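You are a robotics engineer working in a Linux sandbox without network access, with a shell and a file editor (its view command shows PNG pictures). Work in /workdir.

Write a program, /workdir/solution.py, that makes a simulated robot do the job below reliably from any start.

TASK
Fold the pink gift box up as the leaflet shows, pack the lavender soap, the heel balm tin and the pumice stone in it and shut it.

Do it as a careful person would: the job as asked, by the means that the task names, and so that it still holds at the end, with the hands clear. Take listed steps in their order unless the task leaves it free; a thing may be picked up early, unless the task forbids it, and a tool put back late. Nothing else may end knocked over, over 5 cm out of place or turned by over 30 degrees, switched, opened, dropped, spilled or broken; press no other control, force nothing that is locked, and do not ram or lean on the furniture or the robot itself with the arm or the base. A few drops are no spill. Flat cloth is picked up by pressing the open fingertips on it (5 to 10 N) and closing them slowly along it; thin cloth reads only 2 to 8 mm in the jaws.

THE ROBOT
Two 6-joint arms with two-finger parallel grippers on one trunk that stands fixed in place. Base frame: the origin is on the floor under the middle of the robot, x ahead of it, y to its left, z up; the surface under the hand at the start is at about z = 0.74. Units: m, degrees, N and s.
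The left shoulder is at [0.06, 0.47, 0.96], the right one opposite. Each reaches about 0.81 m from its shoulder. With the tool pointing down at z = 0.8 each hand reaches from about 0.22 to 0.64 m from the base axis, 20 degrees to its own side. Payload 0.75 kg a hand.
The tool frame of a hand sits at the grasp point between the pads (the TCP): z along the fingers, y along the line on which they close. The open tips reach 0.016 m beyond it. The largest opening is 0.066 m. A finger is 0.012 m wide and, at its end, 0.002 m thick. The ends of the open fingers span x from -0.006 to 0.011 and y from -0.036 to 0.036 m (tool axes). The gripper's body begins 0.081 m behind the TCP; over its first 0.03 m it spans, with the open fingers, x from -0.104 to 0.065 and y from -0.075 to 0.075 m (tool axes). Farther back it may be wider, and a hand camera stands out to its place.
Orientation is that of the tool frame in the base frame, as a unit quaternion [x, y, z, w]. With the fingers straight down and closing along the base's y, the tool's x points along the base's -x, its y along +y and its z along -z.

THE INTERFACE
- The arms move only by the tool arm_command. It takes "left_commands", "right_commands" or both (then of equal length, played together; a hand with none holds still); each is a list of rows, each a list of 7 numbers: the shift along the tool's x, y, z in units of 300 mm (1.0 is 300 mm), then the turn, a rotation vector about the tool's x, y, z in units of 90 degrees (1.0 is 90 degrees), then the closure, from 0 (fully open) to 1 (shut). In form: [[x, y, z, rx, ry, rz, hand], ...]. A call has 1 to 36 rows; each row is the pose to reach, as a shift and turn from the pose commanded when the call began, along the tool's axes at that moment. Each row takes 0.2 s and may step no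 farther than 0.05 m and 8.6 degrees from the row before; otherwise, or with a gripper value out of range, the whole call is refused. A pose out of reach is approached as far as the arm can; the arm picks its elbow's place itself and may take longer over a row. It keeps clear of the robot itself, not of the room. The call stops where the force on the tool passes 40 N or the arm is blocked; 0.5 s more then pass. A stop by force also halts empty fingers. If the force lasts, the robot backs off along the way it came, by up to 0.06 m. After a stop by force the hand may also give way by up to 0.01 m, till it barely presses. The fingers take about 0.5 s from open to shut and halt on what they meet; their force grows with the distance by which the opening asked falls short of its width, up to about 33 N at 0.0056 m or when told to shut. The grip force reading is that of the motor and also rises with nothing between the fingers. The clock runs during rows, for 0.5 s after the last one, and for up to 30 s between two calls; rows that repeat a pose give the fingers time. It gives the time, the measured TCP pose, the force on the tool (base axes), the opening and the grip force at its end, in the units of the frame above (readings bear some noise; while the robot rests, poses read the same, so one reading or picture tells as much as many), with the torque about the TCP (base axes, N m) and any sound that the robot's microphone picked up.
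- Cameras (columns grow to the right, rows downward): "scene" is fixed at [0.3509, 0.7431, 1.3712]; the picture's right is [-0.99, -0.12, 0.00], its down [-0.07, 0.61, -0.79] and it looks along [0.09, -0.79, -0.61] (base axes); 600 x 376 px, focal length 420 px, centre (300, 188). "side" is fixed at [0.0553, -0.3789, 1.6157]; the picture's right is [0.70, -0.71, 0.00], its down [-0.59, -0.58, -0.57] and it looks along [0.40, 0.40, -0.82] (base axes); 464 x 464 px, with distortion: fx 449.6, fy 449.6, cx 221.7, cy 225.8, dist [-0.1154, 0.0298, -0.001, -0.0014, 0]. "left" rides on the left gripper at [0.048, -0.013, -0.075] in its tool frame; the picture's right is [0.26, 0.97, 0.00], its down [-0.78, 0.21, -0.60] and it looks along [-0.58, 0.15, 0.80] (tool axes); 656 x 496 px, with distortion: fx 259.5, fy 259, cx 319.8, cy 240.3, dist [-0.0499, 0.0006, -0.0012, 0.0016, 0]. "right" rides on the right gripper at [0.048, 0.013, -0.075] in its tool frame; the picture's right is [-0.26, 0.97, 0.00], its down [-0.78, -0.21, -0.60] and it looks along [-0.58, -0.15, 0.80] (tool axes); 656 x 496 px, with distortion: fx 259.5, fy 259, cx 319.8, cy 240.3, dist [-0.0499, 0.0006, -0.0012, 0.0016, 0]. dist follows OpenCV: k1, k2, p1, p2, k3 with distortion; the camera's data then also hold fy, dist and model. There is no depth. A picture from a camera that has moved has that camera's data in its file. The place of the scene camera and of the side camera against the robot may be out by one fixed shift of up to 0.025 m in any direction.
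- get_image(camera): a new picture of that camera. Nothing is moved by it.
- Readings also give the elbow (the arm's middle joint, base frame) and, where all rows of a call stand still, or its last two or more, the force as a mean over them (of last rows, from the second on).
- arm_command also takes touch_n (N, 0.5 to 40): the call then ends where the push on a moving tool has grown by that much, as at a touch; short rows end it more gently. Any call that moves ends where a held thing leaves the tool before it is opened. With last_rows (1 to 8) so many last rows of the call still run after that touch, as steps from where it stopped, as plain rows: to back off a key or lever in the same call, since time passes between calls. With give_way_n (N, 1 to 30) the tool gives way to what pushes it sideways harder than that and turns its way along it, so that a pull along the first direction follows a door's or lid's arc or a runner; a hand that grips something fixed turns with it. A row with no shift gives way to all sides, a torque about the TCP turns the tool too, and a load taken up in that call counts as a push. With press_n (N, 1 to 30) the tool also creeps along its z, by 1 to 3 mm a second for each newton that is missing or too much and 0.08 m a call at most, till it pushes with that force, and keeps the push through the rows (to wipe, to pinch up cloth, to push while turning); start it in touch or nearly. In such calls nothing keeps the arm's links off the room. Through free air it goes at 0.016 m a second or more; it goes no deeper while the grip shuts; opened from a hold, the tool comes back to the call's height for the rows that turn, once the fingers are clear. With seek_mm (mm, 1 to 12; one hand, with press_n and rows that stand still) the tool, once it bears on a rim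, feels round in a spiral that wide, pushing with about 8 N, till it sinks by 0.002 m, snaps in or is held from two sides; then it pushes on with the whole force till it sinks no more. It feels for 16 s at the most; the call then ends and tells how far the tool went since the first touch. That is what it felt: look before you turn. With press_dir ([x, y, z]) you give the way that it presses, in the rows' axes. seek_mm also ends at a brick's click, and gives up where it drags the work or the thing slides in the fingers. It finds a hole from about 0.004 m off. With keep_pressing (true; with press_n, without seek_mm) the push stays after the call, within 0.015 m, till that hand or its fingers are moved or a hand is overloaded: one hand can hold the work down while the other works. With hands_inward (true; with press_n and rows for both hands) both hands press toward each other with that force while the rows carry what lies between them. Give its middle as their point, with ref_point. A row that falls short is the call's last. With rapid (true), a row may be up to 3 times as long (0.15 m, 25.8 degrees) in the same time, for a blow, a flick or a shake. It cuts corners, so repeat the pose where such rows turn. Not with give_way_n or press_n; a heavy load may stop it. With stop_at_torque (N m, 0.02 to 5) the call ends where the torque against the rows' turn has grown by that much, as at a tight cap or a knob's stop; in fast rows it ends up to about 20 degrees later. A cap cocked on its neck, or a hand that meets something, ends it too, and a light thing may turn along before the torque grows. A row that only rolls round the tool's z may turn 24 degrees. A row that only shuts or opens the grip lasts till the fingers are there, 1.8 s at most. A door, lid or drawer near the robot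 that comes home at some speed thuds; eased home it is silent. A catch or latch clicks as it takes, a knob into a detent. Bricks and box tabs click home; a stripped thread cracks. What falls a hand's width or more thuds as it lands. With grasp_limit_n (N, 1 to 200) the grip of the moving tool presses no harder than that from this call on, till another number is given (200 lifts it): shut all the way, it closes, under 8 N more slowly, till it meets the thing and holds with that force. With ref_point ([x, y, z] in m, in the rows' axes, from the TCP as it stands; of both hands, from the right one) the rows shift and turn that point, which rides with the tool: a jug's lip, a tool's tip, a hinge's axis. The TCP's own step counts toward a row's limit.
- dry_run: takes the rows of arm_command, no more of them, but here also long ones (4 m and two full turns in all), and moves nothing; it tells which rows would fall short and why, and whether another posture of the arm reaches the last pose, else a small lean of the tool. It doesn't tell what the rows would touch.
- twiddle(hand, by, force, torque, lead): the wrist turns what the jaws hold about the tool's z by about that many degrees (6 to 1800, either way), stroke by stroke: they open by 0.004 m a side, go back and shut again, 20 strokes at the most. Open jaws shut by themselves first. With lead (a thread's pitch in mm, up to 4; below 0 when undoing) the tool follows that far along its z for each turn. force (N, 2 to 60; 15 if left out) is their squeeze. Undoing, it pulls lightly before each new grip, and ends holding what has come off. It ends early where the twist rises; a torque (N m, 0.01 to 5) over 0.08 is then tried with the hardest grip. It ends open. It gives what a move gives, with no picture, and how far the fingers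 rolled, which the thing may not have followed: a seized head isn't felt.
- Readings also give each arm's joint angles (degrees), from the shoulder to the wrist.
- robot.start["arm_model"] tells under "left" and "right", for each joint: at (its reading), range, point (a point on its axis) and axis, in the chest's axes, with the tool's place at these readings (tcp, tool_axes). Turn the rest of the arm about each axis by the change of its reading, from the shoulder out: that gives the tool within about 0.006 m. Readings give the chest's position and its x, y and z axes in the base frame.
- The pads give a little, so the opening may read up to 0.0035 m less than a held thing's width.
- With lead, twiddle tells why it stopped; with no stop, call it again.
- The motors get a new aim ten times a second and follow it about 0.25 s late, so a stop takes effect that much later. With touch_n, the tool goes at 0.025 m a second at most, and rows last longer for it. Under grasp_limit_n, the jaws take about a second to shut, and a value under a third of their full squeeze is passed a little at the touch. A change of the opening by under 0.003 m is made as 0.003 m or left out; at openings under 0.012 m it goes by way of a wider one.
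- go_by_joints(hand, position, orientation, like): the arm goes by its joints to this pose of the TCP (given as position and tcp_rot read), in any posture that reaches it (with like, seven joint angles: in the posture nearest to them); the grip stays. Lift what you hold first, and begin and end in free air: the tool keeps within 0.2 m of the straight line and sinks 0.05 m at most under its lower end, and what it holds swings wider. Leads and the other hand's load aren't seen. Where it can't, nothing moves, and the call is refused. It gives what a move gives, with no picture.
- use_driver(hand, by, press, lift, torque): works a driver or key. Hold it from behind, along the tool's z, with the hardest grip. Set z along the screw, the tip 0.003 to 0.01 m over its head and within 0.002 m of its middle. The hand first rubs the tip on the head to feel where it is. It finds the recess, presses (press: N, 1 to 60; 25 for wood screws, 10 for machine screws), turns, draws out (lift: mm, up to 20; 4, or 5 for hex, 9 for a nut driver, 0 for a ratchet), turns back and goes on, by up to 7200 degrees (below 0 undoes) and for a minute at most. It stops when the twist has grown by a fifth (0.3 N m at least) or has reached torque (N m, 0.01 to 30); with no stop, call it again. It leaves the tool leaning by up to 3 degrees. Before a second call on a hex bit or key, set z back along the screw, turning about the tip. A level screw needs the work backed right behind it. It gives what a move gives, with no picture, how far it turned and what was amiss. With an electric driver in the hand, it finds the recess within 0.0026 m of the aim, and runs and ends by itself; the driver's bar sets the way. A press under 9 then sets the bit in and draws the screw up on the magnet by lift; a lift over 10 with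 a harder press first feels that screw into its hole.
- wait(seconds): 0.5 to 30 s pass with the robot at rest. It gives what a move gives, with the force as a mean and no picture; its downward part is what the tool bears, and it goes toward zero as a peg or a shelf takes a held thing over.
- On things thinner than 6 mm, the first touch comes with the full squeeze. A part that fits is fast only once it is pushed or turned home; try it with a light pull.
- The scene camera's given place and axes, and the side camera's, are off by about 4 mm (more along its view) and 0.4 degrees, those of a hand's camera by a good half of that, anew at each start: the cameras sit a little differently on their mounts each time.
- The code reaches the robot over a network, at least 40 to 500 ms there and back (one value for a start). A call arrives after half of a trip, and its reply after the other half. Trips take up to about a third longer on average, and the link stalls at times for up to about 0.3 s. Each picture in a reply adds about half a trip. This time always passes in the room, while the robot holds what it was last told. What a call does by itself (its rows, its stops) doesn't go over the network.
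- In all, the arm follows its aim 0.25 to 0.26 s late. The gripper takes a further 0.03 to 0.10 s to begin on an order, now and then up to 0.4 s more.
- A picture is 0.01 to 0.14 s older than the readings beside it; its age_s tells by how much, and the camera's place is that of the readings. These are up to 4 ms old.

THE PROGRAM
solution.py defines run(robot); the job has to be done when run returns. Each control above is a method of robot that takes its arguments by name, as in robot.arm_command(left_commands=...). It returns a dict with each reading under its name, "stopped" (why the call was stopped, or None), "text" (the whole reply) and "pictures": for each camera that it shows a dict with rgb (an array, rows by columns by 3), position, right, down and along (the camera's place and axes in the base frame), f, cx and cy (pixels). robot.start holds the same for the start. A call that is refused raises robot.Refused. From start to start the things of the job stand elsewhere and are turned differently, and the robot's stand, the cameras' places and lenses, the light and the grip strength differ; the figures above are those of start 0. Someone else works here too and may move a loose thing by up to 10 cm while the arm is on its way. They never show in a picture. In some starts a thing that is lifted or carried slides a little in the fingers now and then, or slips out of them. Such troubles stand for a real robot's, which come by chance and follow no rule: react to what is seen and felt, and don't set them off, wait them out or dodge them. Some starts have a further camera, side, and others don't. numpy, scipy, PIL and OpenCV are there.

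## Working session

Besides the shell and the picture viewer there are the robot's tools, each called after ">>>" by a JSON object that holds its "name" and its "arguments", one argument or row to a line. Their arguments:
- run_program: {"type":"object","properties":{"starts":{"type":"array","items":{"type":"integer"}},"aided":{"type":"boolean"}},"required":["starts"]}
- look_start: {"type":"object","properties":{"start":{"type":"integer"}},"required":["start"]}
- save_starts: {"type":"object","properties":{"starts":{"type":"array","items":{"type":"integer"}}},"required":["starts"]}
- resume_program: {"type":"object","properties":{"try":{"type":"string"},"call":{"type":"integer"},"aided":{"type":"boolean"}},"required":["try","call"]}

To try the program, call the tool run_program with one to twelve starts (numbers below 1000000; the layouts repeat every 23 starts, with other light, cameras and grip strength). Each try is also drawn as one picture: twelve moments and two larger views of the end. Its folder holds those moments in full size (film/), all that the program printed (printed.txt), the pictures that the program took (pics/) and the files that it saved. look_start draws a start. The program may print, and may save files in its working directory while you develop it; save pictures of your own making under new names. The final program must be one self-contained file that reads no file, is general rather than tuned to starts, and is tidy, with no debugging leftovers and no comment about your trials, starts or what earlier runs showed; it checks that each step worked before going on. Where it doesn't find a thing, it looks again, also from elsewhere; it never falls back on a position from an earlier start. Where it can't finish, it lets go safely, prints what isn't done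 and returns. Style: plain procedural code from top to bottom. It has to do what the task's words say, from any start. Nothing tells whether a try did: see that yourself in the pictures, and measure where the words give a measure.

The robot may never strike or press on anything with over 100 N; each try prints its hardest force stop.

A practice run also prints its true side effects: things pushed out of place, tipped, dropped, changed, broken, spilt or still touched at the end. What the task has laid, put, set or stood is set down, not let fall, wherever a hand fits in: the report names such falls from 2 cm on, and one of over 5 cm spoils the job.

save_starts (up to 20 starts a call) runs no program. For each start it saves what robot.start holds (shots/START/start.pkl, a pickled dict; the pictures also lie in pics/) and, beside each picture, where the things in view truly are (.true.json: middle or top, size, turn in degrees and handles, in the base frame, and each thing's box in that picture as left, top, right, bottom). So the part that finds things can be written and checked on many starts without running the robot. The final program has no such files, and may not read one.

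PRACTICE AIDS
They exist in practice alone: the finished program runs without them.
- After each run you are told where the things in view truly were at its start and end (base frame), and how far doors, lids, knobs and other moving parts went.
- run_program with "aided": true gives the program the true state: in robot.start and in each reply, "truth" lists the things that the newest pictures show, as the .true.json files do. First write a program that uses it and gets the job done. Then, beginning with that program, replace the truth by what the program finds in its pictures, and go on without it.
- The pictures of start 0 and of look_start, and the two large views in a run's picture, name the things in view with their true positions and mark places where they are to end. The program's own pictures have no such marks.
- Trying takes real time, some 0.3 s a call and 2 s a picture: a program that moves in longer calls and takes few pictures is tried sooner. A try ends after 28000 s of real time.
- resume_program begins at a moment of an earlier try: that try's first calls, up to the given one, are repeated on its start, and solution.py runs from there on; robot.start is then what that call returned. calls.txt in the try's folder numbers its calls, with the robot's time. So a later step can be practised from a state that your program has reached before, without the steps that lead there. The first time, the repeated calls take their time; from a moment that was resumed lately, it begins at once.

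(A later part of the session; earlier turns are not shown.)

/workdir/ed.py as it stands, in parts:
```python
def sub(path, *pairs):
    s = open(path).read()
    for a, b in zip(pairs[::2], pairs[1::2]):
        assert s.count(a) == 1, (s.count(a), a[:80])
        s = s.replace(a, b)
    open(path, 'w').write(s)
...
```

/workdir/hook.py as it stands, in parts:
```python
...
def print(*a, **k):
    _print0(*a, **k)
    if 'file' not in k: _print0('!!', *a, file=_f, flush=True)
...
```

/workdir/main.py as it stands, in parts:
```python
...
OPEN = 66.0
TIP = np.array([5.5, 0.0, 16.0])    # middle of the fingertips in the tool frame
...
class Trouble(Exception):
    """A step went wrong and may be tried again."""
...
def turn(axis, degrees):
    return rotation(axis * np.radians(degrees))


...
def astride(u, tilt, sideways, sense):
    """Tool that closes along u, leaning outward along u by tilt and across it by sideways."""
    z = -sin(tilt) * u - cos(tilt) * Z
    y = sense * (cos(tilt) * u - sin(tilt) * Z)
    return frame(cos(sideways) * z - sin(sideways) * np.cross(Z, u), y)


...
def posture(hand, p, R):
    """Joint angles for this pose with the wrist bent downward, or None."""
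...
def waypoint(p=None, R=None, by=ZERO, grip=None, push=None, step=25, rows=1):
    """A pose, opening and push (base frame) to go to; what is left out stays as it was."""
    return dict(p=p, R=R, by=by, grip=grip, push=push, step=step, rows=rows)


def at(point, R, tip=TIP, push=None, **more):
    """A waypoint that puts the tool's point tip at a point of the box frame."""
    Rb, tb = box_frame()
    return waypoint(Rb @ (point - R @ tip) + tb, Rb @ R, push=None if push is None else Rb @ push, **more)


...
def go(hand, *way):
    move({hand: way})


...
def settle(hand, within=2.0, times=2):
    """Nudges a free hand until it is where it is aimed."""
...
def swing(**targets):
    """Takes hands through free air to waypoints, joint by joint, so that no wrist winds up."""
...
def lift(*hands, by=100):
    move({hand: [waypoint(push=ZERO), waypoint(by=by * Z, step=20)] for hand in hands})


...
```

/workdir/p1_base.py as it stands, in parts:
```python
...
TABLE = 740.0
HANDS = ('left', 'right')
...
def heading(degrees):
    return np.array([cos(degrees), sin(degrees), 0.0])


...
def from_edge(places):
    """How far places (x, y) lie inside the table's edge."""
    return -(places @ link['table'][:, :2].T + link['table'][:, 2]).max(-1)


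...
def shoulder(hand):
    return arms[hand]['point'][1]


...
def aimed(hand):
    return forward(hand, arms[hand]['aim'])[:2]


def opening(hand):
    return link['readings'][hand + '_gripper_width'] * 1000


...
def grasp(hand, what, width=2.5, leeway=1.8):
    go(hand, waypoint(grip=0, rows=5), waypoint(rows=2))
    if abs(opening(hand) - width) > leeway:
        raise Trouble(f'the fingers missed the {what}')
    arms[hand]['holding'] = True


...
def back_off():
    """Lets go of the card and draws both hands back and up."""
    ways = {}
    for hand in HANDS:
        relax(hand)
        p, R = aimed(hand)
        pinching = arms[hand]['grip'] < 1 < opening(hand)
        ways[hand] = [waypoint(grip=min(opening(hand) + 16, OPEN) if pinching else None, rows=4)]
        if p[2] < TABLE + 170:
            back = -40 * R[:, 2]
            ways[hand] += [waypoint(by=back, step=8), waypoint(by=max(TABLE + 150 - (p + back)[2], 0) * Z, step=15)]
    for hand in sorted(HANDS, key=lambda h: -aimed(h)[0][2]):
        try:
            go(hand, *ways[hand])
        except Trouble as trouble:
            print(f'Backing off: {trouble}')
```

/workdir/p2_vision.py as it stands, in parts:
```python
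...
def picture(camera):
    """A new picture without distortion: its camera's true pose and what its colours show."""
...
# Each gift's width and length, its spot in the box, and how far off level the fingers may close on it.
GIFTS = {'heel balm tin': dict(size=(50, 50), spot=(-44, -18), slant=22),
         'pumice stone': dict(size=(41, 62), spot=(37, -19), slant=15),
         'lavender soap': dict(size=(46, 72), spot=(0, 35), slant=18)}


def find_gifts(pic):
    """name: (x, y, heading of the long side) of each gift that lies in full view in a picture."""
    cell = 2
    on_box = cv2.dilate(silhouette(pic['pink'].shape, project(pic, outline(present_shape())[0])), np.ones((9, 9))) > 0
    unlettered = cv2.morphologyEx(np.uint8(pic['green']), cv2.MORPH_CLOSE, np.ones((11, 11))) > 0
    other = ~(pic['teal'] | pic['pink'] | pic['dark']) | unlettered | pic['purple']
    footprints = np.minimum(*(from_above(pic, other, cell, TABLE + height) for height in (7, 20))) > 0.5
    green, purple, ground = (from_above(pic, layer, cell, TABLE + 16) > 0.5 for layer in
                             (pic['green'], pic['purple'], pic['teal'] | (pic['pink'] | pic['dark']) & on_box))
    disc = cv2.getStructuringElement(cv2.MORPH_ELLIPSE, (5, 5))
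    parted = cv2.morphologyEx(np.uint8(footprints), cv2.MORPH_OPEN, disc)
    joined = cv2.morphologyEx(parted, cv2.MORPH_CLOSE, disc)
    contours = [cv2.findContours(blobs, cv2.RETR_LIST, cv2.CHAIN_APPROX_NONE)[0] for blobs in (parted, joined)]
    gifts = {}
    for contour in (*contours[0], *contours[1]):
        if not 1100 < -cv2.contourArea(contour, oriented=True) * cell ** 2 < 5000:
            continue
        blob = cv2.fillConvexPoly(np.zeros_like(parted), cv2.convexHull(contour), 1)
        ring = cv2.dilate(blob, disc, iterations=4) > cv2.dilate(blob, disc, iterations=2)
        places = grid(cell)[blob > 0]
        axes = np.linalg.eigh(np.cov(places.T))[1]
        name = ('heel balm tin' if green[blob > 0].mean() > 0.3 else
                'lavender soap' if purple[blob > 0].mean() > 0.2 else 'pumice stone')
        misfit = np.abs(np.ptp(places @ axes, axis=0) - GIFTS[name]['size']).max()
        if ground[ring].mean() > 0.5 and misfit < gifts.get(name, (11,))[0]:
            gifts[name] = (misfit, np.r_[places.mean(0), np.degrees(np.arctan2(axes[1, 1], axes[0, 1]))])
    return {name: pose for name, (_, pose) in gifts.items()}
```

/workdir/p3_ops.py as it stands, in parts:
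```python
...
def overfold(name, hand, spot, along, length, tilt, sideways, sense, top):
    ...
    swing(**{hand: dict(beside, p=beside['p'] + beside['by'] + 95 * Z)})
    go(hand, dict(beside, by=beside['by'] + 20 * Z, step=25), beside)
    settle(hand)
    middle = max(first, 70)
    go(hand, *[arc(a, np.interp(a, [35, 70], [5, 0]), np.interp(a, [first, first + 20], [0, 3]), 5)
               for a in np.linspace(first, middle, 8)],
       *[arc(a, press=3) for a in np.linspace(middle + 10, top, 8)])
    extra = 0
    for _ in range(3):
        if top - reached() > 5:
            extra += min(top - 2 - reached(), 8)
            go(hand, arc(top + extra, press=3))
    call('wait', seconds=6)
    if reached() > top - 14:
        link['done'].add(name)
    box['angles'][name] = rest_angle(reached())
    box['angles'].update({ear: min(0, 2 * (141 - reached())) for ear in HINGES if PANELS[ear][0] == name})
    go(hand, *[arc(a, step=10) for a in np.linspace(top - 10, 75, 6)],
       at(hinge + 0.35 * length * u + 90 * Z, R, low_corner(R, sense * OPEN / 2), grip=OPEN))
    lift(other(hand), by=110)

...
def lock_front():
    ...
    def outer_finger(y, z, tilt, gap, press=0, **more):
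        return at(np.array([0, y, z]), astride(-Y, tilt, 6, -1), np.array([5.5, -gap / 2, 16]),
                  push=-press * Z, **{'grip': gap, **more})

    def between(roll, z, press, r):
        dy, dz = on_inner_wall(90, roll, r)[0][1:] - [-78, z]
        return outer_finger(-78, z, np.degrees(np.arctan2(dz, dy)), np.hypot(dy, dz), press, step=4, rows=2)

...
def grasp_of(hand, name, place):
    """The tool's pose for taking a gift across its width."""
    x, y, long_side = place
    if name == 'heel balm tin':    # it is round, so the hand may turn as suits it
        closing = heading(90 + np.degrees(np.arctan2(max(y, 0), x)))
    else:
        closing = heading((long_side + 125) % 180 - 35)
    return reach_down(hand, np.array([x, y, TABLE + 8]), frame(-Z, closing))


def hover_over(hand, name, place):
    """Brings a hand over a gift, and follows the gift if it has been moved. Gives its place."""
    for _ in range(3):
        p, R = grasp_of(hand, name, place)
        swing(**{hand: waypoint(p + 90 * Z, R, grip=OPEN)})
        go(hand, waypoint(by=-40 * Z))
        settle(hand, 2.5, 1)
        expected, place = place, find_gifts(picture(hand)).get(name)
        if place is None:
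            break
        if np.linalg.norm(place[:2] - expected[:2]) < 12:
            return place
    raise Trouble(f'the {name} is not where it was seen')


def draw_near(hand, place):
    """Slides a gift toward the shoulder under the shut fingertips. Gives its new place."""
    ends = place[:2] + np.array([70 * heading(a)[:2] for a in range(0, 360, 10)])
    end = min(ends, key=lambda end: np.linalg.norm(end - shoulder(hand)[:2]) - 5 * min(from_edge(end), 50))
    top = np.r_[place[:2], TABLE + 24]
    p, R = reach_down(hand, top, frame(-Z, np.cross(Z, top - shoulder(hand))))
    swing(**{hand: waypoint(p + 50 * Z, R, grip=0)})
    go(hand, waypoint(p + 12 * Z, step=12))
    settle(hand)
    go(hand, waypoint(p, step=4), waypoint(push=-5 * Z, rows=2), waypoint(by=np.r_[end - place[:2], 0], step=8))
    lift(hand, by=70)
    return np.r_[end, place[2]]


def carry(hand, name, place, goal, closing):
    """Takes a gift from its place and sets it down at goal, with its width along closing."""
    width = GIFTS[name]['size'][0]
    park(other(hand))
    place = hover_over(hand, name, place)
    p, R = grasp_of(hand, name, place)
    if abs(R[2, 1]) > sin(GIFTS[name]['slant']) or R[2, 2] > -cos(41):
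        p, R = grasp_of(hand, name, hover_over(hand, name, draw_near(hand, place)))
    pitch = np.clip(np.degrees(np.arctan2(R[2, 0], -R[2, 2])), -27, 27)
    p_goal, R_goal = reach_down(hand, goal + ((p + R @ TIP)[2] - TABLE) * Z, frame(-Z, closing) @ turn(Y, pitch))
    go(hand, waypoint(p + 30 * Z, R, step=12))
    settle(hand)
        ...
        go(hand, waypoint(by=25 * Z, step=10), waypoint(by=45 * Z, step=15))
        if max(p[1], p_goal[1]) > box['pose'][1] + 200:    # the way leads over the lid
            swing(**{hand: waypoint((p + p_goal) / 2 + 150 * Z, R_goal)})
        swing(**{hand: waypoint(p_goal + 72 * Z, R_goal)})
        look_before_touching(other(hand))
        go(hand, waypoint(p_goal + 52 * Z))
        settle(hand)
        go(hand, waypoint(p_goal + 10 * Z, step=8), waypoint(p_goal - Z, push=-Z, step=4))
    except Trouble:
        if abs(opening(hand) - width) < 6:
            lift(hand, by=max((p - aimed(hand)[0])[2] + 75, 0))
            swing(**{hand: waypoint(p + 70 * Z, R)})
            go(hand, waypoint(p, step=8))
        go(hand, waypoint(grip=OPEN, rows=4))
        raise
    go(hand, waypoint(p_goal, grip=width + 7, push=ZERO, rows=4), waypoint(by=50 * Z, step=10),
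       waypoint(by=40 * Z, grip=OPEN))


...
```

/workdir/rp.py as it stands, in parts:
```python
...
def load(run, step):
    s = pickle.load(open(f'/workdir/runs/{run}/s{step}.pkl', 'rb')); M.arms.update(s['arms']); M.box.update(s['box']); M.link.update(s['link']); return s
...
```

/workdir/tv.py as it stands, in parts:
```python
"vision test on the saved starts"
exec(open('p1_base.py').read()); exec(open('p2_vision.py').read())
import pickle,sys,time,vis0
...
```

```bash
cd /workdir && cat > e1.py <<'EOF'
from ed import *
sub('p3_ops.py', """        return at(np.array([0, y, z]), astride(-Y, tilt, 6, -1), np.array([5.5, -gap / 2, 16]),
                  push=-press * Z, **{'grip': gap, **more})
""", """        for sideways in range(6, -17, -2):    # leaning toward the robot lengthens the reach
            target = at(np.array([0, y, z]), astride(-Y, tilt, sideways, -1), np.array([5.5, -gap / 2, 16]),
                        push=-press * Z, **{'grip': gap, **more})
            if posture(hand, target['p'] + 4 * Y, target['R']) is not None:
                break
        return target
""",
"""        swing(**{hand: waypoint(p + 90 * Z, R, grip=OPEN)})
        go(hand, waypoint(by=-40 * Z))
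        settle(hand, 2.5, 1)
        expected, place = place, find_gifts(picture(hand)).get(name)
        if place is None:
            break
        if np.linalg.norm(place[:2] - expected[:2]) < 12:
            return place
    raise Trouble(f'the {name} is not where it was seen')
""", """        swing(**{hand: waypoint(p + 90 * Z, R, grip=OPEN)})
        for height in (50, 30):
            go(hand, waypoint(p + height * Z, R, step=height / 2))
            settle(hand, 2.5, 1)
            expected, place = place, find_gifts(picture(hand)).get(name)
            if place is None:
                raise Trouble(f'the {name} is not where it was seen')
            if np.linalg.norm(place[:2] - expected[:2]) > 12:
                break
            p, R = grasp_of(hand, name, place)
        else:
            return place
        lift(hand, by=40)
    raise Trouble(f'the {name} does not stay where it is')
""")
EOF
python3 e1.py; cat ed.py; grep -n "def from_above" -A14 p2_vision.py; grep -n "^def picture" -A42 p2_vision.py; python3 - <<'EOF'
import json,glob
for f in sorted(glob.glob('/workdir/shots/*/pics/*scene*.true.json'))[:3]:
    d=json.load(open(f)); d = d if isinstance(d,list) else d.get('things', d)
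    for t in d:
        if 'box' not in t['name']: print(f.split('/')[3], t['name'], t.get('size'))
EOF
```

```text
def sub(path, *pairs):
    s = open(path).read()
    for a, b in zip(pairs[::2], pairs[1::2]):
        assert s.count(a) == 1, (s.count(a), a[:80])
        s = s.replace(a, b)
    open(path, 'w').write(s)
def between(path, a, b, new):
    s = open(path).read(); i = s.index(a); j = s.index(b, i) if b else len(s)
    open(path, 'w').write(s[:i] + new + s[j:])
64:def from_above(pic, layer, cell, height):
65-    """A layer of a picture laid out on a level map."""
66-    points = np.insert(grid(cell), 2, height, axis=2)
67-    return pick_pixels(layer, project(pic, points)) * ((points - pic['t']) @ pic['R'][:, 2] > 10)
68-
69-
70-# ---------------------------------------------------------------- seeing the box
71-# A shape is the box's x, y, z, roll, pitch and yaw, followed by the angles of HINGES.
72-
73-def present_shape():
74-    x, y, yaw = box['pose']
75-    return np.array([x, y, TABLE, 0, 0, yaw] + [box['angles'][name] for name in HINGES], float)
76-
77-
78-def shape_frame(shape):
3:def picture(camera):
4-    """A new picture without distortion: its camera's true pose and what its colours show."""
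5-    shot = call('get_image', camera=camera)['pictures'][camera]
6-    f, centre = shot['f'], np.array([shot['cx'], shot['cy']])
7-    K = np.array([[f, 0, centre[0]], [0, shot.get('fy', f), centre[1]], [0, 0, 1]])
8-    rgb = cv2.undistort(np.ascontiguousarray(shot['rgb']), K, np.array(shot.get('dist', [0.0] * 5)), None,
9-                        np.array([[f, 0, centre[0]], [0, f, centre[1]], [0, 0, 1]]))
10-    R = Rotation.from_matrix(np.column_stack([shot['right'], shot['down'], shot['along']])).as_matrix()
11-    t = np.array(shot['position']) * 1000
12-    pic = dict(camera=camera, f=f, centre=centre, **colours(rgb))
13-    if camera not in HANDS:
14-        return dict(pic, R=link['scene'][0] @ R, t=link['scene'][0] @ t + link['scene'][1])
15-    p0, R0 = read_pose(camera)
16-    pic.update(joints=joints(camera), seat=(R0.T @ R, R0.T @ (t - p0)))
17-    return on_hand(pic, arms[camera]['offset'], arms[camera]['mount'])
18-
19-
20-def on_hand(pic, offset, mount):
21-    """Places a hand's picture, for these joint offsets and this shift and turn of its camera."""
22-    p, R, _ = forward(pic['camera'], pic['joints'] + offset)
23-    return dict(pic, R=R @ rotation(mount[3:]) @ pic['seat'][0], t=p + R @ (pic['seat'][1] + mount[:3]))
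24-
25-
26-def colours(rgb):
27-    """Sorts the pixels by colour, with the table as the reference for the camera's colour cast."""
28-    r, g, b = cv2.split(cv2.GaussianBlur(rgb.astype(np.float32), (0, 0), 0.7) + 8)
29-    redness, yellowness = np.log(r / g), np.log(g / b)
30-    table = (redness < -0.18) & (g > 60)
31-    light = 120.0
32-    if table.mean() > 0.02:
33-        redness -= np.clip(np.median(redness[table]) + 0.39, -0.1, 0.15)
34-        yellowness -= np.clip(np.median(yellowness[table]) - 0.03, -0.1, 0.17)
35-        light = np.median(g[table])
36-    pink = (redness > 0.13) & (redness > yellowness * 2 + 0.15) & (yellowness > -0.2 - redness / 8) & (r > 70)
37-    green = (redness < -0.15) & (yellowness > 0.25)
38-    teal = (redness < -0.17) & ~green
39-    purple = (yellowness < -0.18) & ~pink & (b > 70)
40-    return dict(pink=pink, teal=teal, green=green, purple=purple, glare=(r > 250) & ~teal, dark=g < 0.55 * light,
41-                contrast=g * (np.exp(redness) - 1), evidence=pink.astype(np.float32) - teal,
42-                brightness=np.maximum(r, g))
43-
44-
45-def project(pic, points):
0 lavender soap [0.072, 0.046, 0.025]
0 heel balm tin [0.052, 0.049, 0.024]
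0 pumice stone [0.062, 0.041, 0.022]
1 lavender soap [0.072, 0.046, 0.025]
1 heel balm tin [0.052, 0.049, 0.024]
1 pumice stone [0.062, 0.041, 0.022]
10 lavender soap [0.072, 0.046, 0.025]
10 heel balm tin [0.052, 0.049, 0.024]
10 pumice stone [0.062, 0.041, 0.022]
```

```bash
cd /workdir && cat > e1.py <<'EOF'
from ed import *
sub('p3_ops.py', """        closing = heading((long_side + 125) % 180 - 35)
""", """        closing = heading(long_side + 90)
""",
"""    for _ in range(3):
        p, R = grasp_of(hand, name, place)
        swing(**{hand: waypoint(p + 90 * Z, R, grip=OPEN)})
""", """    for _ in range(3):
        place[2] = (place[2] + 125) % 180 - 125    # of its two headings, the one that suits the wrist
        p, R = grasp_of(hand, name, place)
        swing(**{hand: waypoint(p + 90 * Z, R, grip=OPEN)})
""",
"""                break
            p, R = grasp_of(hand, name, place)
""", """                break
            place[2] = expected[2] + (place[2] - expected[2] + 90) % 180 - 90
            p, R = grasp_of(hand, name, place)
""",
'''def draw_near(hand, place):
    """Slides a gift toward the shoulder under the shut fingertips. Gives its new place."""
    ends = place[:2] + np.array([70 * heading(a)[:2] for a in range(0, 360, 10)])
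    end = min(ends, key=lambda end: np.linalg.norm(end - shoulder(hand)[:2]) - 5 * min(from_edge(end), 50))
''', '''def handiest(hand, place, distance, headings):
    """Of the spots at this distance from a place, the one nearest to the shoulder that is well on the table."""
    return min((place[:2] + distance * heading(a)[:2] for a in headings),
               key=lambda spot: np.linalg.norm(spot - shoulder(hand)[:2]) - 5 * min(from_edge(spot), 50))


def lay_flat(hand, place):
    """Tips a gift that stands on its edge between the open fingers onto its face."""
    end = handiest(hand, place, 55, (place[2] - 90, place[2] + 90))
    go(hand, waypoint(by=30 * Z), waypoint(by=np.r_[end - place[:2], 0], step=5))


def draw_near(hand, place):
    """Slides a gift toward the shoulder under the shut fingertips. Gives its new place."""
    end = handiest(hand, place, 70, range(0, 360, 10))
''',
"""    except Trouble:
        if abs(opening(hand) - width) < 6:
""", """    except Trouble:
        felt = opening(hand)
        if abs(felt - width) < 6:
""",
"""        go(hand, waypoint(grip=OPEN, rows=4))
        raise
""", """        go(hand, waypoint(grip=OPEN, rows=4))
        if abs(felt - GIFT_HEIGHT) < 5:
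            lay_flat(hand, place)
        raise
""",
"""    width = GIFTS[name]['size'][0]
""", """    width = GIFTS[name]['sizes'][0][0]
""")
sub('p2_vision.py', """GIFTS = {'heel balm tin': dict(size=(50, 50), spot=(-44, -18), slant=22),
         'pumice stone': dict(size=(41, 62), spot=(37, -19), slant=15),
         'lavender soap': dict(size=(46, 72), spot=(0, 35), slant=18)}
""", """# sizes: width and length when it lies flat, and as they appear when it stands on its edge
# spot: its place in the box; slant: how far from level the fingers may close on it
GIFTS = {'heel balm tin': dict(sizes=[(50, 50)], spot=(-44, -18), slant=22),
         'pumice stone': dict(sizes=[(41, 62)], spot=(37, -19), slant=15),
         'lavender soap': dict(sizes=[(46, 72), (34, 88)], spot=(0, 35), slant=18)}
GIFT_HEIGHT = 24
""",
"""- GIFTS[name]['size']).max()""", """- GIFTS[name]['sizes']).max(1).min()""")
sub('p3_ops.py', "top = np.r_[place[:2], TABLE + 24]", "top = np.r_[place[:2], TABLE + GIFT_HEIGHT]")
sub('p1_base.py', """            back = -40 * R[:, 2]
            ways[hand] += [waypoint(by=back, step=8), waypoint(by=max(TABLE + 150 - (p + back)[2], 0) * Z, step=15)]
    for hand in sorted(HANDS, key=lambda h: -aimed(h)[0][2]):
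        try:
            go(hand, *ways[hand])
        except Trouble as trouble:
            print(f'Backing off: {trouble}')
""", """            back = -40 * R[:, 2]
            up = max(TABLE + 150 - (p + back)[2], 0) * (Z + (shoulder(hand) - p) / 4000)
            ways[hand] += [waypoint(by=back, step=8), waypoint(by=up, step=15)]
    for hand in sorted(HANDS, key=lambda h: -aimed(h)[0][2]):
        for target in ways[hand]:
            try:
                go(hand, target)
            except Trouble as trouble:
                print(f'Backing off: {trouble}')
""")
EOF
python3 e1.py; grep -n "'size'" p*.py; ./mk 1
```

```text
(no output)
```

>>> {"name": "run_program", "arguments": {
  "starts": [152],
  "aided": true
}}

```text
start 152: the program ran to its end; ended at 147 s after 87 calls; force stops 0; side effects: none; picture: runs/061_start152/film.png
truly, at the start (base frame, m): pink gift box middle [0.39, -0.014, 0.741], turned 3.0 degrees; lavender soap middle [0.563, -0.291, 0.752], turned -104.0 degrees; pink gift box inside top [0.39, -0.013, 0.743], turned 3.0 degrees; heel balm tin middle [0.486, -0.278, 0.752], turned -87.0 degrees; pumice stone middle [0.404, -0.253, 0.751], turned -79.0 degrees; pink gift box back wall middle [0.385, 0.086, 0.741], turned to -0.0 degrees (shut 90.0, open 0.0); pink gift box left side middle [0.275, -0.021, 0.741], turned to 0.0 degrees (shut 90.0, open 0.0); pink gift box left back ear middle [0.269, 0.079, 0.741], turned to 0.0 degrees (shut 90.0, open 0.0); pink gift box front wall middle [0.396, -0.115, 0.741], turned to -0.0 degrees (shut 90.0, open 0.0); pink gift box left front ear middle [0.281, -0.123, 0.741], turned to -0.0 degrees (shut 90.0, open 0.0); pink gift box right side middle [0.506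, -0.008, 0.741], turned to 0.0 degrees (shut 90.0, open 0.0); pink gift box lid middle [0.379, 0.182, 0.741], turned to 0.0 degrees (shut 90.0, open 0.0); pink gift box wall top middle [0.398, -0.142, 0.741], turned to -0.0 degrees (shut 90.0, open 0.0); pink gift box right back ear middle [0.5, 0.092, 0.741], turned to 0.0 degrees (shut 90.0, open 0.0); pink gift box left lid wing middle [0.274, 0.179, 0.741], turned to 0.0 degrees (shut 90.0, open 0.0); pink gift box inner wall middle [0.399, -0.169, 0.741], turned to 0.0 degrees (shut 90.0, open 0.0)
truly, at the end (base frame, m): pink gift box middle [0.412, 0.033, 0.741], turned 4.0 degrees; lavender soap middle [0.563, -0.291, 0.752], turned -104.0 degrees; pink gift box inside top [0.412, 0.035, 0.743], turned 4.0 degrees; heel balm tin middle [0.486, -0.278, 0.752], turned -87.0 degrees; pumice stone middle [0.404, -0.253, 0.751], turned -79.0 degrees; pink gift box lid middle [0.4, 0.229, 0.744], turned to -0.5 degrees (shut 90.0, open 0.0); pink gift box lid flap middle [0.394, 0.32, 0.746], turned to 0.2 degrees (shut 90.0, open 0.0); pink gift box left lid wing middle [0.294, 0.225, 0.744], turned to 0.2 degrees (shut 90.0, open 0.0); pink gift box inner wall middle [0.422, -0.121, 0.742], turned to -0.0 degrees (shut 90.0, open 0.0); pink gift box right lid wing middle [0.505, 0.239, 0.744], turned to 1.3 degrees (shut 90.0, open 0.0); pink gift box back wall middle [0.406, 0.134, 0.742], turned to 1.5 degrees (shut 90.0, open 0.0); pink gift box wall top middle [0.421, -0.095, 0.742], turned to 0.1 degrees (shut 90.0, open 0.0); pink gift box front wall middle [0.419, -0.067, 0.742], turned to 0.1 degrees (shut 90.0, open 0.0); pink gift box left front ear middle [0.304, -0.076, 0.742], turned to 0.4 degrees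 (shut 90.0, open 0.0); pink gift box left back ear middle [0.291, 0.126, 0.742], turned to 1.3 degrees (shut 90.0, open 0.0); pink gift box right back ear middle [0.52, 0.141, 0.749], turned to 1.0 degrees (shut 90.0, open 0.0)
truly, parts that move: pink gift box back wall turns from 90 (shut) to 0 (open) degrees: -0 at the start, -0 to 9.6 on the way, 1.5 at the end; pink gift box left side turns from 90 (shut) to 0 (open) degrees: 0 at the start, 0 to 3.3 on the way, 0.9 at the end; pink gift box left back ear turns from 90 (shut) to 0 (open) degrees: 0 at the start, 0 to 1.3 on the way, 1.3 at the end; pink gift box front wall turns from 90 (shut) to 0 (open) degrees: -0 at the start, -0 to 1.1 on the way, 0.1 at the end; pink gift box left front ear turns from 90 (shut) to 0 (open) degrees: -0 at the start, -0.1 to 1 on the way, 0.4 at the end; pink gift box right side turns from 90 (shut) to 0 (open) degrees: 0 at the start, 0 to 32.3 on the way, 17.3 at the end; pink gift box lid turns from 90 (shut) to 0 (open) degrees: 0 at the start, -0.5 to 0 on the way, -0.5 at the end; pink gift box wall top turns from 90 (shut) to 0 (open) degrees: -0 at the start, -0 to 0.2 on the way, 0.1 at the end
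```

```bash
cd /workdir && sed -n 450,482p runs/059_start152/calls.txt | cut -c1-110; grep "^S1[789]" runs/053_start131/log.txt; ./mk 99 "('053_start131',19,'061_start152',1)" "['lay_flat','carry','hover']" 0
```

```text
450 838.2 s arm_command
451 840.7 s arm_command
452 843.5 s arm_command
453 843.6 s get_image
454 846.2 s arm_command
455 846.3 s get_image
456 846.5 s get_image
457 846.6 s get_image
458 846.9 s get_image
459 848.1 s arm_command
460 852.4 s arm_command
461 853.4 s arm_command
462 853.5 s get_image
463 854.8 s arm_command
464 855.6 s arm_command
465 856.4 s arm_command
466 857.8 s arm_command
467 858.6 s arm_command
468 861.1 s arm_command
469 863.7 s arm_command
470 865.2 s arm_command
471 869.2 s arm_command
472 873.5 s arm_command
473 873.6 s get_image
474 873.8 s get_image
475 873.9 s get_image
476 874.3 s get_image
477 874.6 s get_image
478 876.7 s arm_command
479 876.8 s get_image
480 879.6 s arm_command
481 879.7 s get_image
482 880.9 s arm_command
S17 call 463 t=926 real=1438 packing the heel balm tin
S18 call 485 t=954 real=1481 packing the pumice stone
S19 call 507 t=986 real=1525 packing the lavender soap
```

>>> {"name": "resume_program", "arguments": {
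  "try": "059_start152",
  "call": 475,
  "aided": true
}}

```text
start 152: the program ran to its end; ended at 1038 s after 128 calls; force stops 0; side effects: none; picture: runs/062_start152/film.png
truly, at the start (base frame, m): pink gift box middle [0.39, -0.014, 0.741], turned 3.0 degrees; lavender soap middle [0.563, -0.291, 0.752], turned -104.0 degrees; pink gift box inside top [0.39, -0.013, 0.743], turned 3.0 degrees; heel balm tin middle [0.486, -0.278, 0.752], turned -87.0 degrees; pumice stone middle [0.404, -0.253, 0.751], turned -79.0 degrees; pink gift box back wall middle [0.385, 0.086, 0.741], turned to -0.0 degrees (shut 90.0, open 0.0); pink gift box left side middle [0.275, -0.021, 0.741], turned to 0.0 degrees (shut 90.0, open 0.0); pink gift box left back ear middle [0.269, 0.079, 0.741], turned to 0.0 degrees (shut 90.0, open 0.0); pink gift box front wall middle [0.396, -0.115, 0.741], turned to -0.0 degrees (shut 90.0, open 0.0); pink gift box left front ear middle [0.281, -0.123, 0.741], turned to -0.0 degrees (shut 90.0, open 0.0); pink gift box right side middle [0.506, -0.008, 0.741], turned to 0.0 degrees (shut 90.0, open 0.0); pink gift box lid middle [0.379, 0.182, 0.741], turned to 0.0 degrees (shut 90.0, open 0.0); pink gift box wall top middle [0.398, -0.142, 0.741], turned to -0.0 degrees (shut 90.0, open 0.0); pink gift box right back ear middle [0.5, 0.092, 0.741], turned to 0.0 degrees (shut 90.0, open 0.0); pink gift box left lid wing middle [0.274, 0.179, 0.741], turned to 0.0 degrees (shut 90.0, open 0.0); pink gift box inner wall middle [0.399, -0.169, 0.741], turned to 0.0 degrees (shut 90.0, open 0.0)
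truly, at the end (base frame, m): pink gift box middle [0.376, -0.031, 0.741], turned 0.0 degrees; lavender soap middle [0.383, -0.144, 0.763], turned -133.0 degrees; pink gift box inside top [0.376, -0.029, 0.743], turned 0.0 degrees; heel balm tin middle [0.332, -0.051, 0.755], turned -88.0 degrees; pumice stone middle [0.415, -0.053, 0.754], turned -1.0 degrees; pink gift box lid flap middle [0.378, 0.231, 0.817], turned to 65.9 degrees (shut 90.0, open 0.0); pink gift box wall top middle [0.375, -0.104, 0.789], turned to 92.0 degrees (shut 90.0, open 0.0); pink gift box right lid wing middle [0.461, 0.157, 0.795], turned to 99.0 degrees (shut 90.0, open 0.0); pink gift box lid middle [0.377, 0.16, 0.777], turned to -1.0 degrees (shut 90.0, open 0.0); pink gift box left lid wing middle [0.291, 0.158, 0.795], turned to 92.6 degrees (shut 90.0, open 0.0); pink gift box front wall middle [0.375, -0.108, 0.766], turned to 89.4 degrees (shut 90.0, open 0.0); pink gift box inner wall middle [0.375, -0.101, 0.766], turned to 87.2 degrees (shut 90.0, open 0.0); pink gift box right front ear middle [0.437, -0.105, 0.766], turned to 89.6 degrees (shut 90.0, open 0.0); pink gift box right side middle [0.467, -0.032, 0.766], turned to 89.5 degrees (shut 90.0, open 0.0); pink gift box back wall middle [0.376, 0.069, 0.749], turned to 17.7 degrees (shut 90.0, open 0.0); pink gift box left side middle [0.284, -0.03, 0.766], turned to 89.6 degrees (shut 90.0, open 0.0)
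truly, parts that move: pink gift box back wall turns from 90 (shut) to 0 (open) degrees: -0 at the start, -0 to 17.7 on the way, 17.7 at the end; pink gift box left side turns from 90 (shut) to 0 (open) degrees: 0 at the start, 0 to 89.6 on the way, 89.6 at the end; pink gift box left back ear turns from 90 (shut) to 0 (open) degrees: 0 at the start, 0 to 84.7 on the way, 84.7 at the end; pink gift box front wall turns from 90 (shut) to 0 (open) degrees: -0 at the start, -0 to 89.4 on the way, 89.4 at the end; pink gift box left front ear turns from 90 (shut) to 0 (open) degrees: -0 at the start, -0 to -0 on the way, -0 at the end; pink gift box right side turns from 90 (shut) to 0 (open) degrees: 0 at the start, 0 to 89.5 on the way, 89.5 at the end; pink gift box lid turns from 90 (shut) to 0 (open) degrees: 0 at the start, -1 to 0 on the way, -1 at the end; pink gift box wall top turns from 90 (shut) to 0 (open) degrees: -0 at the start, -0 to 92 on the way, 92 at the end
packing the lavender soap: the fingers missed the lavender soap
packing the lavender soap: the fingers missed the lavender soap
packing the lavender soap: the fingers missed the lavender soap
packing the lavender soap: the fingers missed the lavender soap
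packing the lavender soap: the fingers missed the lavender soap
Stopped at: packing the lavender soap. Not done: packing the gifts, shutting the box
```

```bash
cd /workdir && cut -c1-150 runs/062_start152/log.txt | head -42
```

```text
clock 14:39:24
  0 survey [380.8 -38.9   0.3] err [ 2.8 -2.9 -0.7] 459/0.98 fbe=95(84)
S19 call 513 t=877 real=21 packing the lavender soap
   gifts 4 right lave [ 9.8 -1.9 -4.4] pumi [ 2.2  1.3 -1.1]
     . 516 hover_over/swing r tip [ 139.1 -200.3   98.4] err [-1.  -0.6  0.4] F [-9.7 -4.8  0.1] w=65.9/0  [378. -36.   1.]
     . 517 carry/hover_over r tip [ 140.4 -199.5   58.5] err [0.3 0.2 0.5] F [0.7 0.8 2.7] w=65.9/0  [378. -36.   1.]
   gifts 5 right lave [ 7.5  3.7 -0.7]
     . 519 carry/hover_over r tip [ 138.1 -194.4   36.6] err [ 0.2 -0.3 -1.4] F [-2.5 -0.1  2.3] w=65.9/0  [378. -36.   1.]
   gifts 6 right lave [ 9.2  4.2 -0.5]
     . 521 pack/carry r tip [ 137.9 -193.6   36.6] err [-1.6  0.  -1.4] F [-8.5 -3.6  1.5] w=65.9/0  [378. -36.   1.]
     . 522 carry/settle r tip [ 137.9 -192.8   37.1] err [-1.5  0.8 -0.9] F [-7.6 -3.8  1.3] w=65.9/0  [378. -36.   1.]
     . 523 pack/carry r tip [ 139.  -192.1    8.6] err [-0.4  1.5  0.6] F [-4.4 -1.2  2. ] w=65.9/0  [378. -36.   1.]
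     . 524 carry/grasp r tip [ 138.7 -193.     7.7] err [-0.6  0.6 -0.3] F [-1.8 -1.6  3.7] w=24.1/33  [378. -36.   1.]
     . 525 pack/carry r tip [ 138.7 -193.5    7.7] err [-0.7  0.1 -0.3] F [-0.8 -0.9  0.6] w=65.9/0  [378. -36.   1.]
     . 526 carry/lay_flat r tip [  99.5 -157.8   37.6] err [ 1.7 -0.1 -0.4] F [ 8.3  4.4 -2.7] w=65.9/0  [378. -36.   1.]
!! packing the lavender soap: the fingers missed the lavender soap
  1 survey [380.7 -39.    0.3] err [ 2.7 -3.  -0.7] 454/0.98 fbe=95(84)
   gifts 10 right lave [ 8.3 -1.6 -2.2] pumi [2. 1. 0.]
     . 537 hover_over/swing r tip [ 114.9 -180.8   97.9] err [ 1.1 -0.7 -0.2] F [-7.4 -4.4  0.8] w=65.9/0  [378. -36.   1.]
     . 538 carry/hover_over r tip [ 115.9 -179.8   58.9] err [2.  0.3 0.9] F [1.5 1.2 2.5] w=65.9/0  [378. -36.   1.]
   gifts 11 right lave [-3.7 -5.8 -0.2]
     . 540 hover_over/lift r tip [ 112.7 -181.9   96.7] err [-1.1 -1.7 -1.3] F [-0.4  0.  -3.9] w=65.9/0  [378. -36.   1.]
     . 541 hover_over/swing r tip [ 102.3 -186.4   97.8] err [ 0.5 -2.1 -0.2] F [10.2  5.1 -0.5] w=65.9/0  [378. -36.   1.]
     . 542 carry/hover_over r tip [ 103.4 -185.7   60.1] err [ 1.6 -1.5  2.1] F [1.6 0.3 3.4] w=65.9/0  [378. -36.   1.]
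     . 543 hover_over/settle r tip [ 102.2 -184.    57.9] err [ 0.4  0.3 -0.1] F [1.2 0.8 2.9] w=65.9/0  [378. -36.   1.]
   gifts 12 right lave [-1.7 -5.4  0.2]
     . 545 carry/hover_over r tip [ 102.3 -183.8   38.4] err [-1.4  0.2  0.4] F [-1.3 -0.9  1.9] w=65.9/0  [378. -36.   1.]
   gifts 13 right lave [-2.7 -6.8  0.4]
     . 547 pack/carry r tip [ 101.8 -184.6   36.1] err [-0.9  0.7 -1.9] F [ 6.6  4.2 -1.5] w=65.9/0  [378. -36.   1.]
     . 548 carry/settle r tip [ 100.5 -186.1   36.5] err [-2.  -0.7 -1.5] F [ 1.4  1.2 -4. ] w=65.9/0  [378. -36.   1.]
     . 549 carry/settle r tip [ 103.3 -185.    38.4] err [0.6 0.3 0.4] F [-1.5 -0.7 -3.8] w=65.9/0  [378. -36.   1.]
     . 550 pack/carry r tip [ 104.3 -184.7   10.5] err [1.4 0.6 2.5] F [1.7 2.4 2.5] w=65.9/0  [378. -36.   1.]
     . 551 carry/settle r tip [ 100.3 -187.3    5.8] err [-2.2 -1.9 -2.2] F [-7.8 -3.5  1.6] w=65.9/0  [378. -36.   1.]
     . 552 carry/grasp r tip [ 100.9 -186.1    6. ] err [-1.7 -0.8 -2. ] F [-2.7 -1.3  1.4] w=24.5/33  [378. -36.   1.]
     . 553 pack/carry r tip [ 101.2 -186.3    5.4] err [-1.4 -1.  -2.6] F [-1.4 -1.9  1.5] w=65.9/0  [378. -36.   1.]
     . 554 carry/lay_flat r tip [  58.4 -157.5   38.4] err [ 2.2 -1.3  0.4] F [ 8.   4.5 -3.1] w=65.9/0  [378. -36.   1.]
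!! packing the lavender soap: the fingers missed the lavender soap
  2 survey [381.1 -38.7   0.3] err [ 3.1 -2.7 -0.7] 439/0.98 fbe=95(84)
   gifts 17 right lave [ 8.7 -0.1 -1.8] pumi [ 2.4  1.9 -0.2]
     . 565 hover_over/swing r tip [  87.7 -161.1   98.2] err [ 1.  -2.3  0.2] F [-7.4 -4.6  0.4] w=65.9/0  [378. -36.   1.]
     . 566 carry/hover_over r tip [  88.3 -160.7   59.5] err [ 1.4 -1.9  1.5] F [1.3 0.1 3.1] w=65.9/0  [378. -36.   1.]
     . 567 hover_over/settle r tip [  85.2 -159.7   56.4] err [-1.4 -0.7 -1.7] F [-7.  -5.4  2.2] w=65.9/0  [378. -36.   1.]
```

```bash
cd /workdir && cat > e1.py <<'EOF'
from ed import *
between('p3_ops.py', 'def lay_flat(', 'def draw_near(', '''def lay_flat(hand, place):
    """Takes a gift that stands on its edge by the top and leans it over until it settles on its face."""
    over = np.r_[handiest(hand, place, 40, (place[2] - 90, place[2] + 90)) - place[:2], 0] / 40
    go(hand, waypoint(by=22 * Z), waypoint(grip=0, rows=5), waypoint(rows=2))
    p, R = aimed(hand)
    edge = np.r_[(p + R @ TIP)[:2], TABLE] + over * GIFT_HEIGHT / 2
    tilts = [turn(np.cross(Z, over), a) for a in range(7, 43, 7)]
    go(hand, *[waypoint(edge + T @ (p - edge), T @ R) for T in tilts], waypoint(grip=GIFT_HEIGHT + 14, rows=4),
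       waypoint(by=35 * tilts[-1] @ Z, step=6))


''')
EOF
python3 e1.py; ./mk 99 "('053_start131',19,'061_start152',1)" "['lay_flat','grasp']" 0
```

```text
(no output)
```

>>> {"name": "resume_program", "arguments": {
  "try": "059_start152",
  "call": 475,
  "aided": true
}}

```text
start 152: the program ran to its end; ended at 1011 s after 83 calls; force stops 0; side effects: none; picture: runs/063_start152/film.png
truly, at the start (base frame, m): pink gift box middle [0.39, -0.014, 0.741], turned 3.0 degrees; lavender soap middle [0.563, -0.291, 0.752], turned -104.0 degrees; pink gift box inside top [0.39, -0.013, 0.743], turned 3.0 degrees; heel balm tin middle [0.486, -0.278, 0.752], turned -87.0 degrees; pumice stone middle [0.404, -0.253, 0.751], turned -79.0 degrees; pink gift box back wall middle [0.385, 0.086, 0.741], turned to -0.0 degrees (shut 90.0, open 0.0); pink gift box left side middle [0.275, -0.021, 0.741], turned to 0.0 degrees (shut 90.0, open 0.0); pink gift box left back ear middle [0.269, 0.079, 0.741], turned to 0.0 degrees (shut 90.0, open 0.0); pink gift box front wall middle [0.396, -0.115, 0.741], turned to -0.0 degrees (shut 90.0, open 0.0); pink gift box left front ear middle [0.281, -0.123, 0.741], turned to -0.0 degrees (shut 90.0, open 0.0); pink gift box right side middle [0.506, -0.008, 0.741], turned to 0.0 degrees (shut 90.0, open 0.0); pink gift box lid middle [0.379, 0.182, 0.741], turned to 0.0 degrees (shut 90.0, open 0.0); pink gift box wall top middle [0.398, -0.142, 0.741], turned to -0.0 degrees (shut 90.0, open 0.0); pink gift box right back ear middle [0.5, 0.092, 0.741], turned to 0.0 degrees (shut 90.0, open 0.0); pink gift box left lid wing middle [0.274, 0.179, 0.741], turned to 0.0 degrees (shut 90.0,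 open 0.0); pink gift box inner wall middle [0.399, -0.169, 0.741], turned to 0.0 degrees (shut 90.0, open 0.0)
truly, at the end (base frame, m): pink gift box middle [0.377, -0.029, 0.741], turned 0.0 degrees; lavender soap middle [0.376, 0.002, 0.755], turned -180.0 degrees; pink gift box inside top [0.377, -0.027, 0.743], turned 0.0 degrees; heel balm tin middle [0.334, -0.05, 0.755], turned -87.0 degrees; pumice stone middle [0.417, -0.052, 0.754], turned 0.0 degrees; pink gift box wall top middle [0.377, -0.103, 0.789], turned to 91.9 degrees (shut 90.0, open 0.0); pink gift box front wall middle [0.377, -0.106, 0.766], turned to 89.4 degrees (shut 90.0, open 0.0); pink gift box inner wall middle [0.377, -0.099, 0.766], turned to 87.2 degrees (shut 90.0, open 0.0); pink gift box lid flap middle [0.377, -0.094, 0.768], turned to 86.3 degrees (shut 90.0, open 0.0); pink gift box lid middle [0.377, -0.022, 0.788], turned to 93.4 degrees (shut 90.0, open 0.0); pink gift box right lid wing middle [0.461, -0.025, 0.77], turned to 98.2 degrees (shut 90.0, open 0.0); pink gift box right side middle [0.468, -0.029, 0.766], turned to 89.6 degrees (shut 90.0, open 0.0); pink gift box left lid wing middle [0.29, -0.025, 0.77], turned to 92.4 degrees (shut 90.0, open 0.0); pink gift box back wall middle [0.377, 0.049, 0.766], turned to 87.4 degrees (shut 90.0, open 0.0); pink gift box left side middle [0.285, -0.029, 0.766], turned to 89.8 degrees (shut 90.0, open 0.0); pink gift box right back ear middle [0.441, 0.044, 0.766], turned to 89.4 degrees (shut 90.0, open 0.0)
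truly, parts that move: pink gift box back wall turns from 90 (shut) to 0 (open) degrees: -0 at the start, -0 to 90.5 on the way, 87.4 at the end; pink gift box left side turns from 90 (shut) to 0 (open) degrees: 0 at the start, 0 to 89.8 on the way, 89.8 at the end; pink gift box left back ear turns from 90 (shut) to 0 (open) degrees: 0 at the start, 0 to 90 on the way, 90 at the end; pink gift box front wall turns from 90 (shut) to 0 (open) degrees: -0 at the start, -0 to 89.4 on the way, 89.4 at the end; pink gift box left front ear turns from 90 (shut) to 0 (open) degrees: -0 at the start, -0 to 89.6 on the way, 89.6 at the end; pink gift box right side turns from 90 (shut) to 0 (open) degrees: 0 at the start, 0 to 89.7 on the way, 89.6 at the end; pink gift box lid turns from 90 (shut) to 0 (open) degrees: 0 at the start, -1 to 93.4 on the way, 93.4 at the end; pink gift box wall top turns from 90 (shut) to 0 (open) degrees: -0 at the start, -0 to 92 on the way, 91.9 at the end
packing the lavender soap: the fingers missed the lavender soap
The box is folded, packed and shut.
```

```bash
cd /workdir && sed -i "s/the fingers missed the {what}/the fingers have no proper hold of the {what}/" p1_base.py && ./mk 19 "('053_start131',19,'061_start152',1)" "['lay_flat','grasp','hover']" 0
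```

```text
(no output)
```

>>> {"name": "resume_program", "arguments": {
  "try": "059_start152",
  "call": 457,
  "aided": true
}}

```text
start 152: the program ran to its end; ended at 888 s after 37 calls; force stops 0; side effects: none; picture: runs/064_start152/film.png
truly, at the start (base frame, m): pink gift box middle [0.39, -0.014, 0.741], turned 3.0 degrees; lavender soap middle [0.563, -0.291, 0.752], turned -104.0 degrees; pink gift box inside top [0.39, -0.013, 0.743], turned 3.0 degrees; heel balm tin middle [0.486, -0.278, 0.752], turned -87.0 degrees; pumice stone middle [0.404, -0.253, 0.751], turned -79.0 degrees; pink gift box back wall middle [0.385, 0.086, 0.741], turned to -0.0 degrees (shut 90.0, open 0.0); pink gift box left side middle [0.275, -0.021, 0.741], turned to 0.0 degrees (shut 90.0, open 0.0); pink gift box left back ear middle [0.269, 0.079, 0.741], turned to 0.0 degrees (shut 90.0, open 0.0); pink gift box front wall middle [0.396, -0.115, 0.741], turned to -0.0 degrees (shut 90.0, open 0.0); pink gift box left front ear middle [0.281, -0.123, 0.741], turned to -0.0 degrees (shut 90.0, open 0.0); pink gift box right side middle [0.506, -0.008, 0.741], turned to 0.0 degrees (shut 90.0, open 0.0); pink gift box lid middle [0.379, 0.182, 0.741], turned to 0.0 degrees (shut 90.0, open 0.0); pink gift box wall top middle [0.398, -0.142, 0.741], turned to -0.0 degrees (shut 90.0, open 0.0); pink gift box right back ear middle [0.5, 0.092, 0.741], turned to 0.0 degrees (shut 90.0, open 0.0); pink gift box left lid wing middle [0.274, 0.179, 0.741], turned to 0.0 degrees (shut 90.0, open 0.0); pink gift box inner wall middle [0.399, -0.169, 0.741], turned to 0.0 degrees (shut 90.0, open 0.0)
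truly, at the end (base frame, m): pink gift box middle [0.378, -0.036, 0.741], turned 1.0 degrees; lavender soap middle [0.378, -0.004, 0.755], turned 0.0 degrees; pink gift box inside top [0.378, -0.034, 0.743], turned 1.0 degrees; heel balm tin middle [0.335, -0.056, 0.755], turned -87.0 degrees; pumice stone middle [0.418, -0.057, 0.754], turned 0.0 degrees; pink gift box lid flap middle [0.376, 0.226, 0.817], turned to 65.9 degrees (shut 90.0, open 0.0); pink gift box wall top middle [0.379, -0.11, 0.789], turned to 92.0 degrees (shut 90.0, open 0.0); pink gift box right lid wing middle [0.461, 0.153, 0.795], turned to 99.0 degrees (shut 90.0, open 0.0); pink gift box lid middle [0.377, 0.155, 0.777], turned to -1.0 degrees (shut 90.0, open 0.0); pink gift box left lid wing middle [0.29, 0.152, 0.795], turned to 92.6 degrees (shut 90.0, open 0.0); pink gift box front wall middle [0.379, -0.113, 0.766], turned to 89.4 degrees (shut 90.0, open 0.0); pink gift box inner wall middle [0.379, -0.106, 0.766], turned to 87.2 degrees (shut 90.0, open 0.0); pink gift box right front ear middle [0.442, -0.109, 0.766], turned to 89.6 degrees (shut 90.0, open 0.0); pink gift box left front ear middle [0.317, -0.11, 0.766], turned to 89.6 degrees (shut 90.0, open 0.0); pink gift box right side middle [0.47, -0.035, 0.766], turned to 89.5 degrees (shut 90.0, open 0.0); pink gift box left side middle [0.287, -0.037, 0.766], turned to 89.6 degrees (shut 90.0, open 0.0)
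truly, parts that move: pink gift box back wall turns from 90 (shut) to 0 (open) degrees: -0 at the start, -0.6 to 24.8 on the way, 17.7 at the end; pink gift box left side turns from 90 (shut) to 0 (open) degrees: 0 at the start, 0 to 150.2 on the way, 89.6 at the end; pink gift box left back ear turns from 90 (shut) to 0 (open) degrees: 0 at the start, -42.3 to 147.3 on the way, 84.7 at the end; pink gift box front wall turns from 90 (shut) to 0 (open) degrees: -0 at the start, -0 to 90.6 on the way, 89.4 at the end; pink gift box left front ear turns from 90 (shut) to 0 (open) degrees: -0 at the start, -42.4 to 147.9 on the way, 89.6 at the end; pink gift box right side turns from 90 (shut) to 0 (open) degrees: 0 at the start, 0 to 146.6 on the way, 89.5 at the end; pink gift box lid turns from 90 (shut) to 0 (open) degrees: 0 at the start, -1.7 to 1.5 on the way, -1 at the end; pink gift box wall top turns from 90 (shut) to 0 (open) degrees: -0 at the start, -0 to 97.9 on the way, 92 at the end
```

```bash
cd /workdir && cut -c1-150 runs/064_start152/log.txt | head -30
```

```text
clock 15:04:36
  0 survey [380.8 -38.9   0.3] err [ 2.8 -2.9 -0.7] 453/0.98 fbe=95(84)
S19 call 513 t=849 real=1019 packing the lavender soap
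   gifts 4 right lave [ 1.2 -1.7  2.1] pumi [2.3 1.5 0.3]
     . 516 hover_over/swing r tip [ 181.2 -255.5   98.1] err [-0.9 -0.6  0.2] F [-11.   -3.2   0.3] w=65.9/0  [378. -36.   1.]
     . 517 carry/hover_over r tip [ 182.3 -255.1   59. ] err [ 0.1 -0.3  1. ] F [2.  0.7 2.5] w=65.9/0  [378. -36.   1.]
   gifts 5 right lave [11.2 -8.9 -2.1]
     . 519 carry/hover_over r tip [ 182.3 -253.3   37.6] err [ 1.2 -2.3 -0.4] F [1.4 0.9 2.5] w=65.9/0  [378. -36.   1.]
     . 520 hover_over/settle r tip [ 178.8 -252.1   34.6] err [-2.2 -1.1 -3.4] F [10.1  3.6 -2. ] w=65.9/0  [378. -36.   1.]
   gifts 6 right lave [ 1.7 -0.3  2. ]
     . 522 hover_over/lift r tip [ 180.4 -251.2   77.1] err [-0.6 -0.2 -0.9] F [-0.5 -0.6 -3.6] w=65.9/0  [378. -36.   1.]
     . 523 hover_over/swing r tip [ 134.  -204.5   98.2] err [0.2 0.6 0.2] F [11.5  4.3 -1.9] w=65.9/0  [378. -36.   1.]
     . 524 carry/hover_over r tip [ 134.7 -204.5   58.8] err [0.9 0.6 0.8] F [1.4 0.8 2.7] w=65.9/0  [378. -36.   1.]
   gifts 7 right lave [ 2.4  0.1 -0.9]
     . 526 carry/hover_over r tip [ 134.9 -204.4   37.3] err [ 0.5  0.3 -0.7] F [ 0.5 -0.6  3.2] w=65.9/0  [378. -36.   1.]
   gifts 8 right lave [2.1 0.  0.8]
     . 531 carry/grasp r tip [ 133.2 -205.4    6.5] err [-0.9 -0.6 -1.5] F [ 0.8 -0.2  3.7] w=45.4/34  [378. -36.   1.]
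  1 carry [380.7 -38.7   0.3] err [ 2.7 -2.7 -0.7] 311/0.97 fbe=95(84)
  2 survey [380.7 -38.9   0.3] err [ 2.7 -2.9 -0.7] 453/0.97 fbe=95(84)
END t=888 real=1061 fw=89 wt=92 iw=87 bw=18 lid=-1 flap=66 ns=90 nfe=90 nbe=85 nw=93 fs=90 ffe=90 fbe=84 fw=99 heel [-45.8 -16.9  15. ] pumi [ 37.2 -1
```

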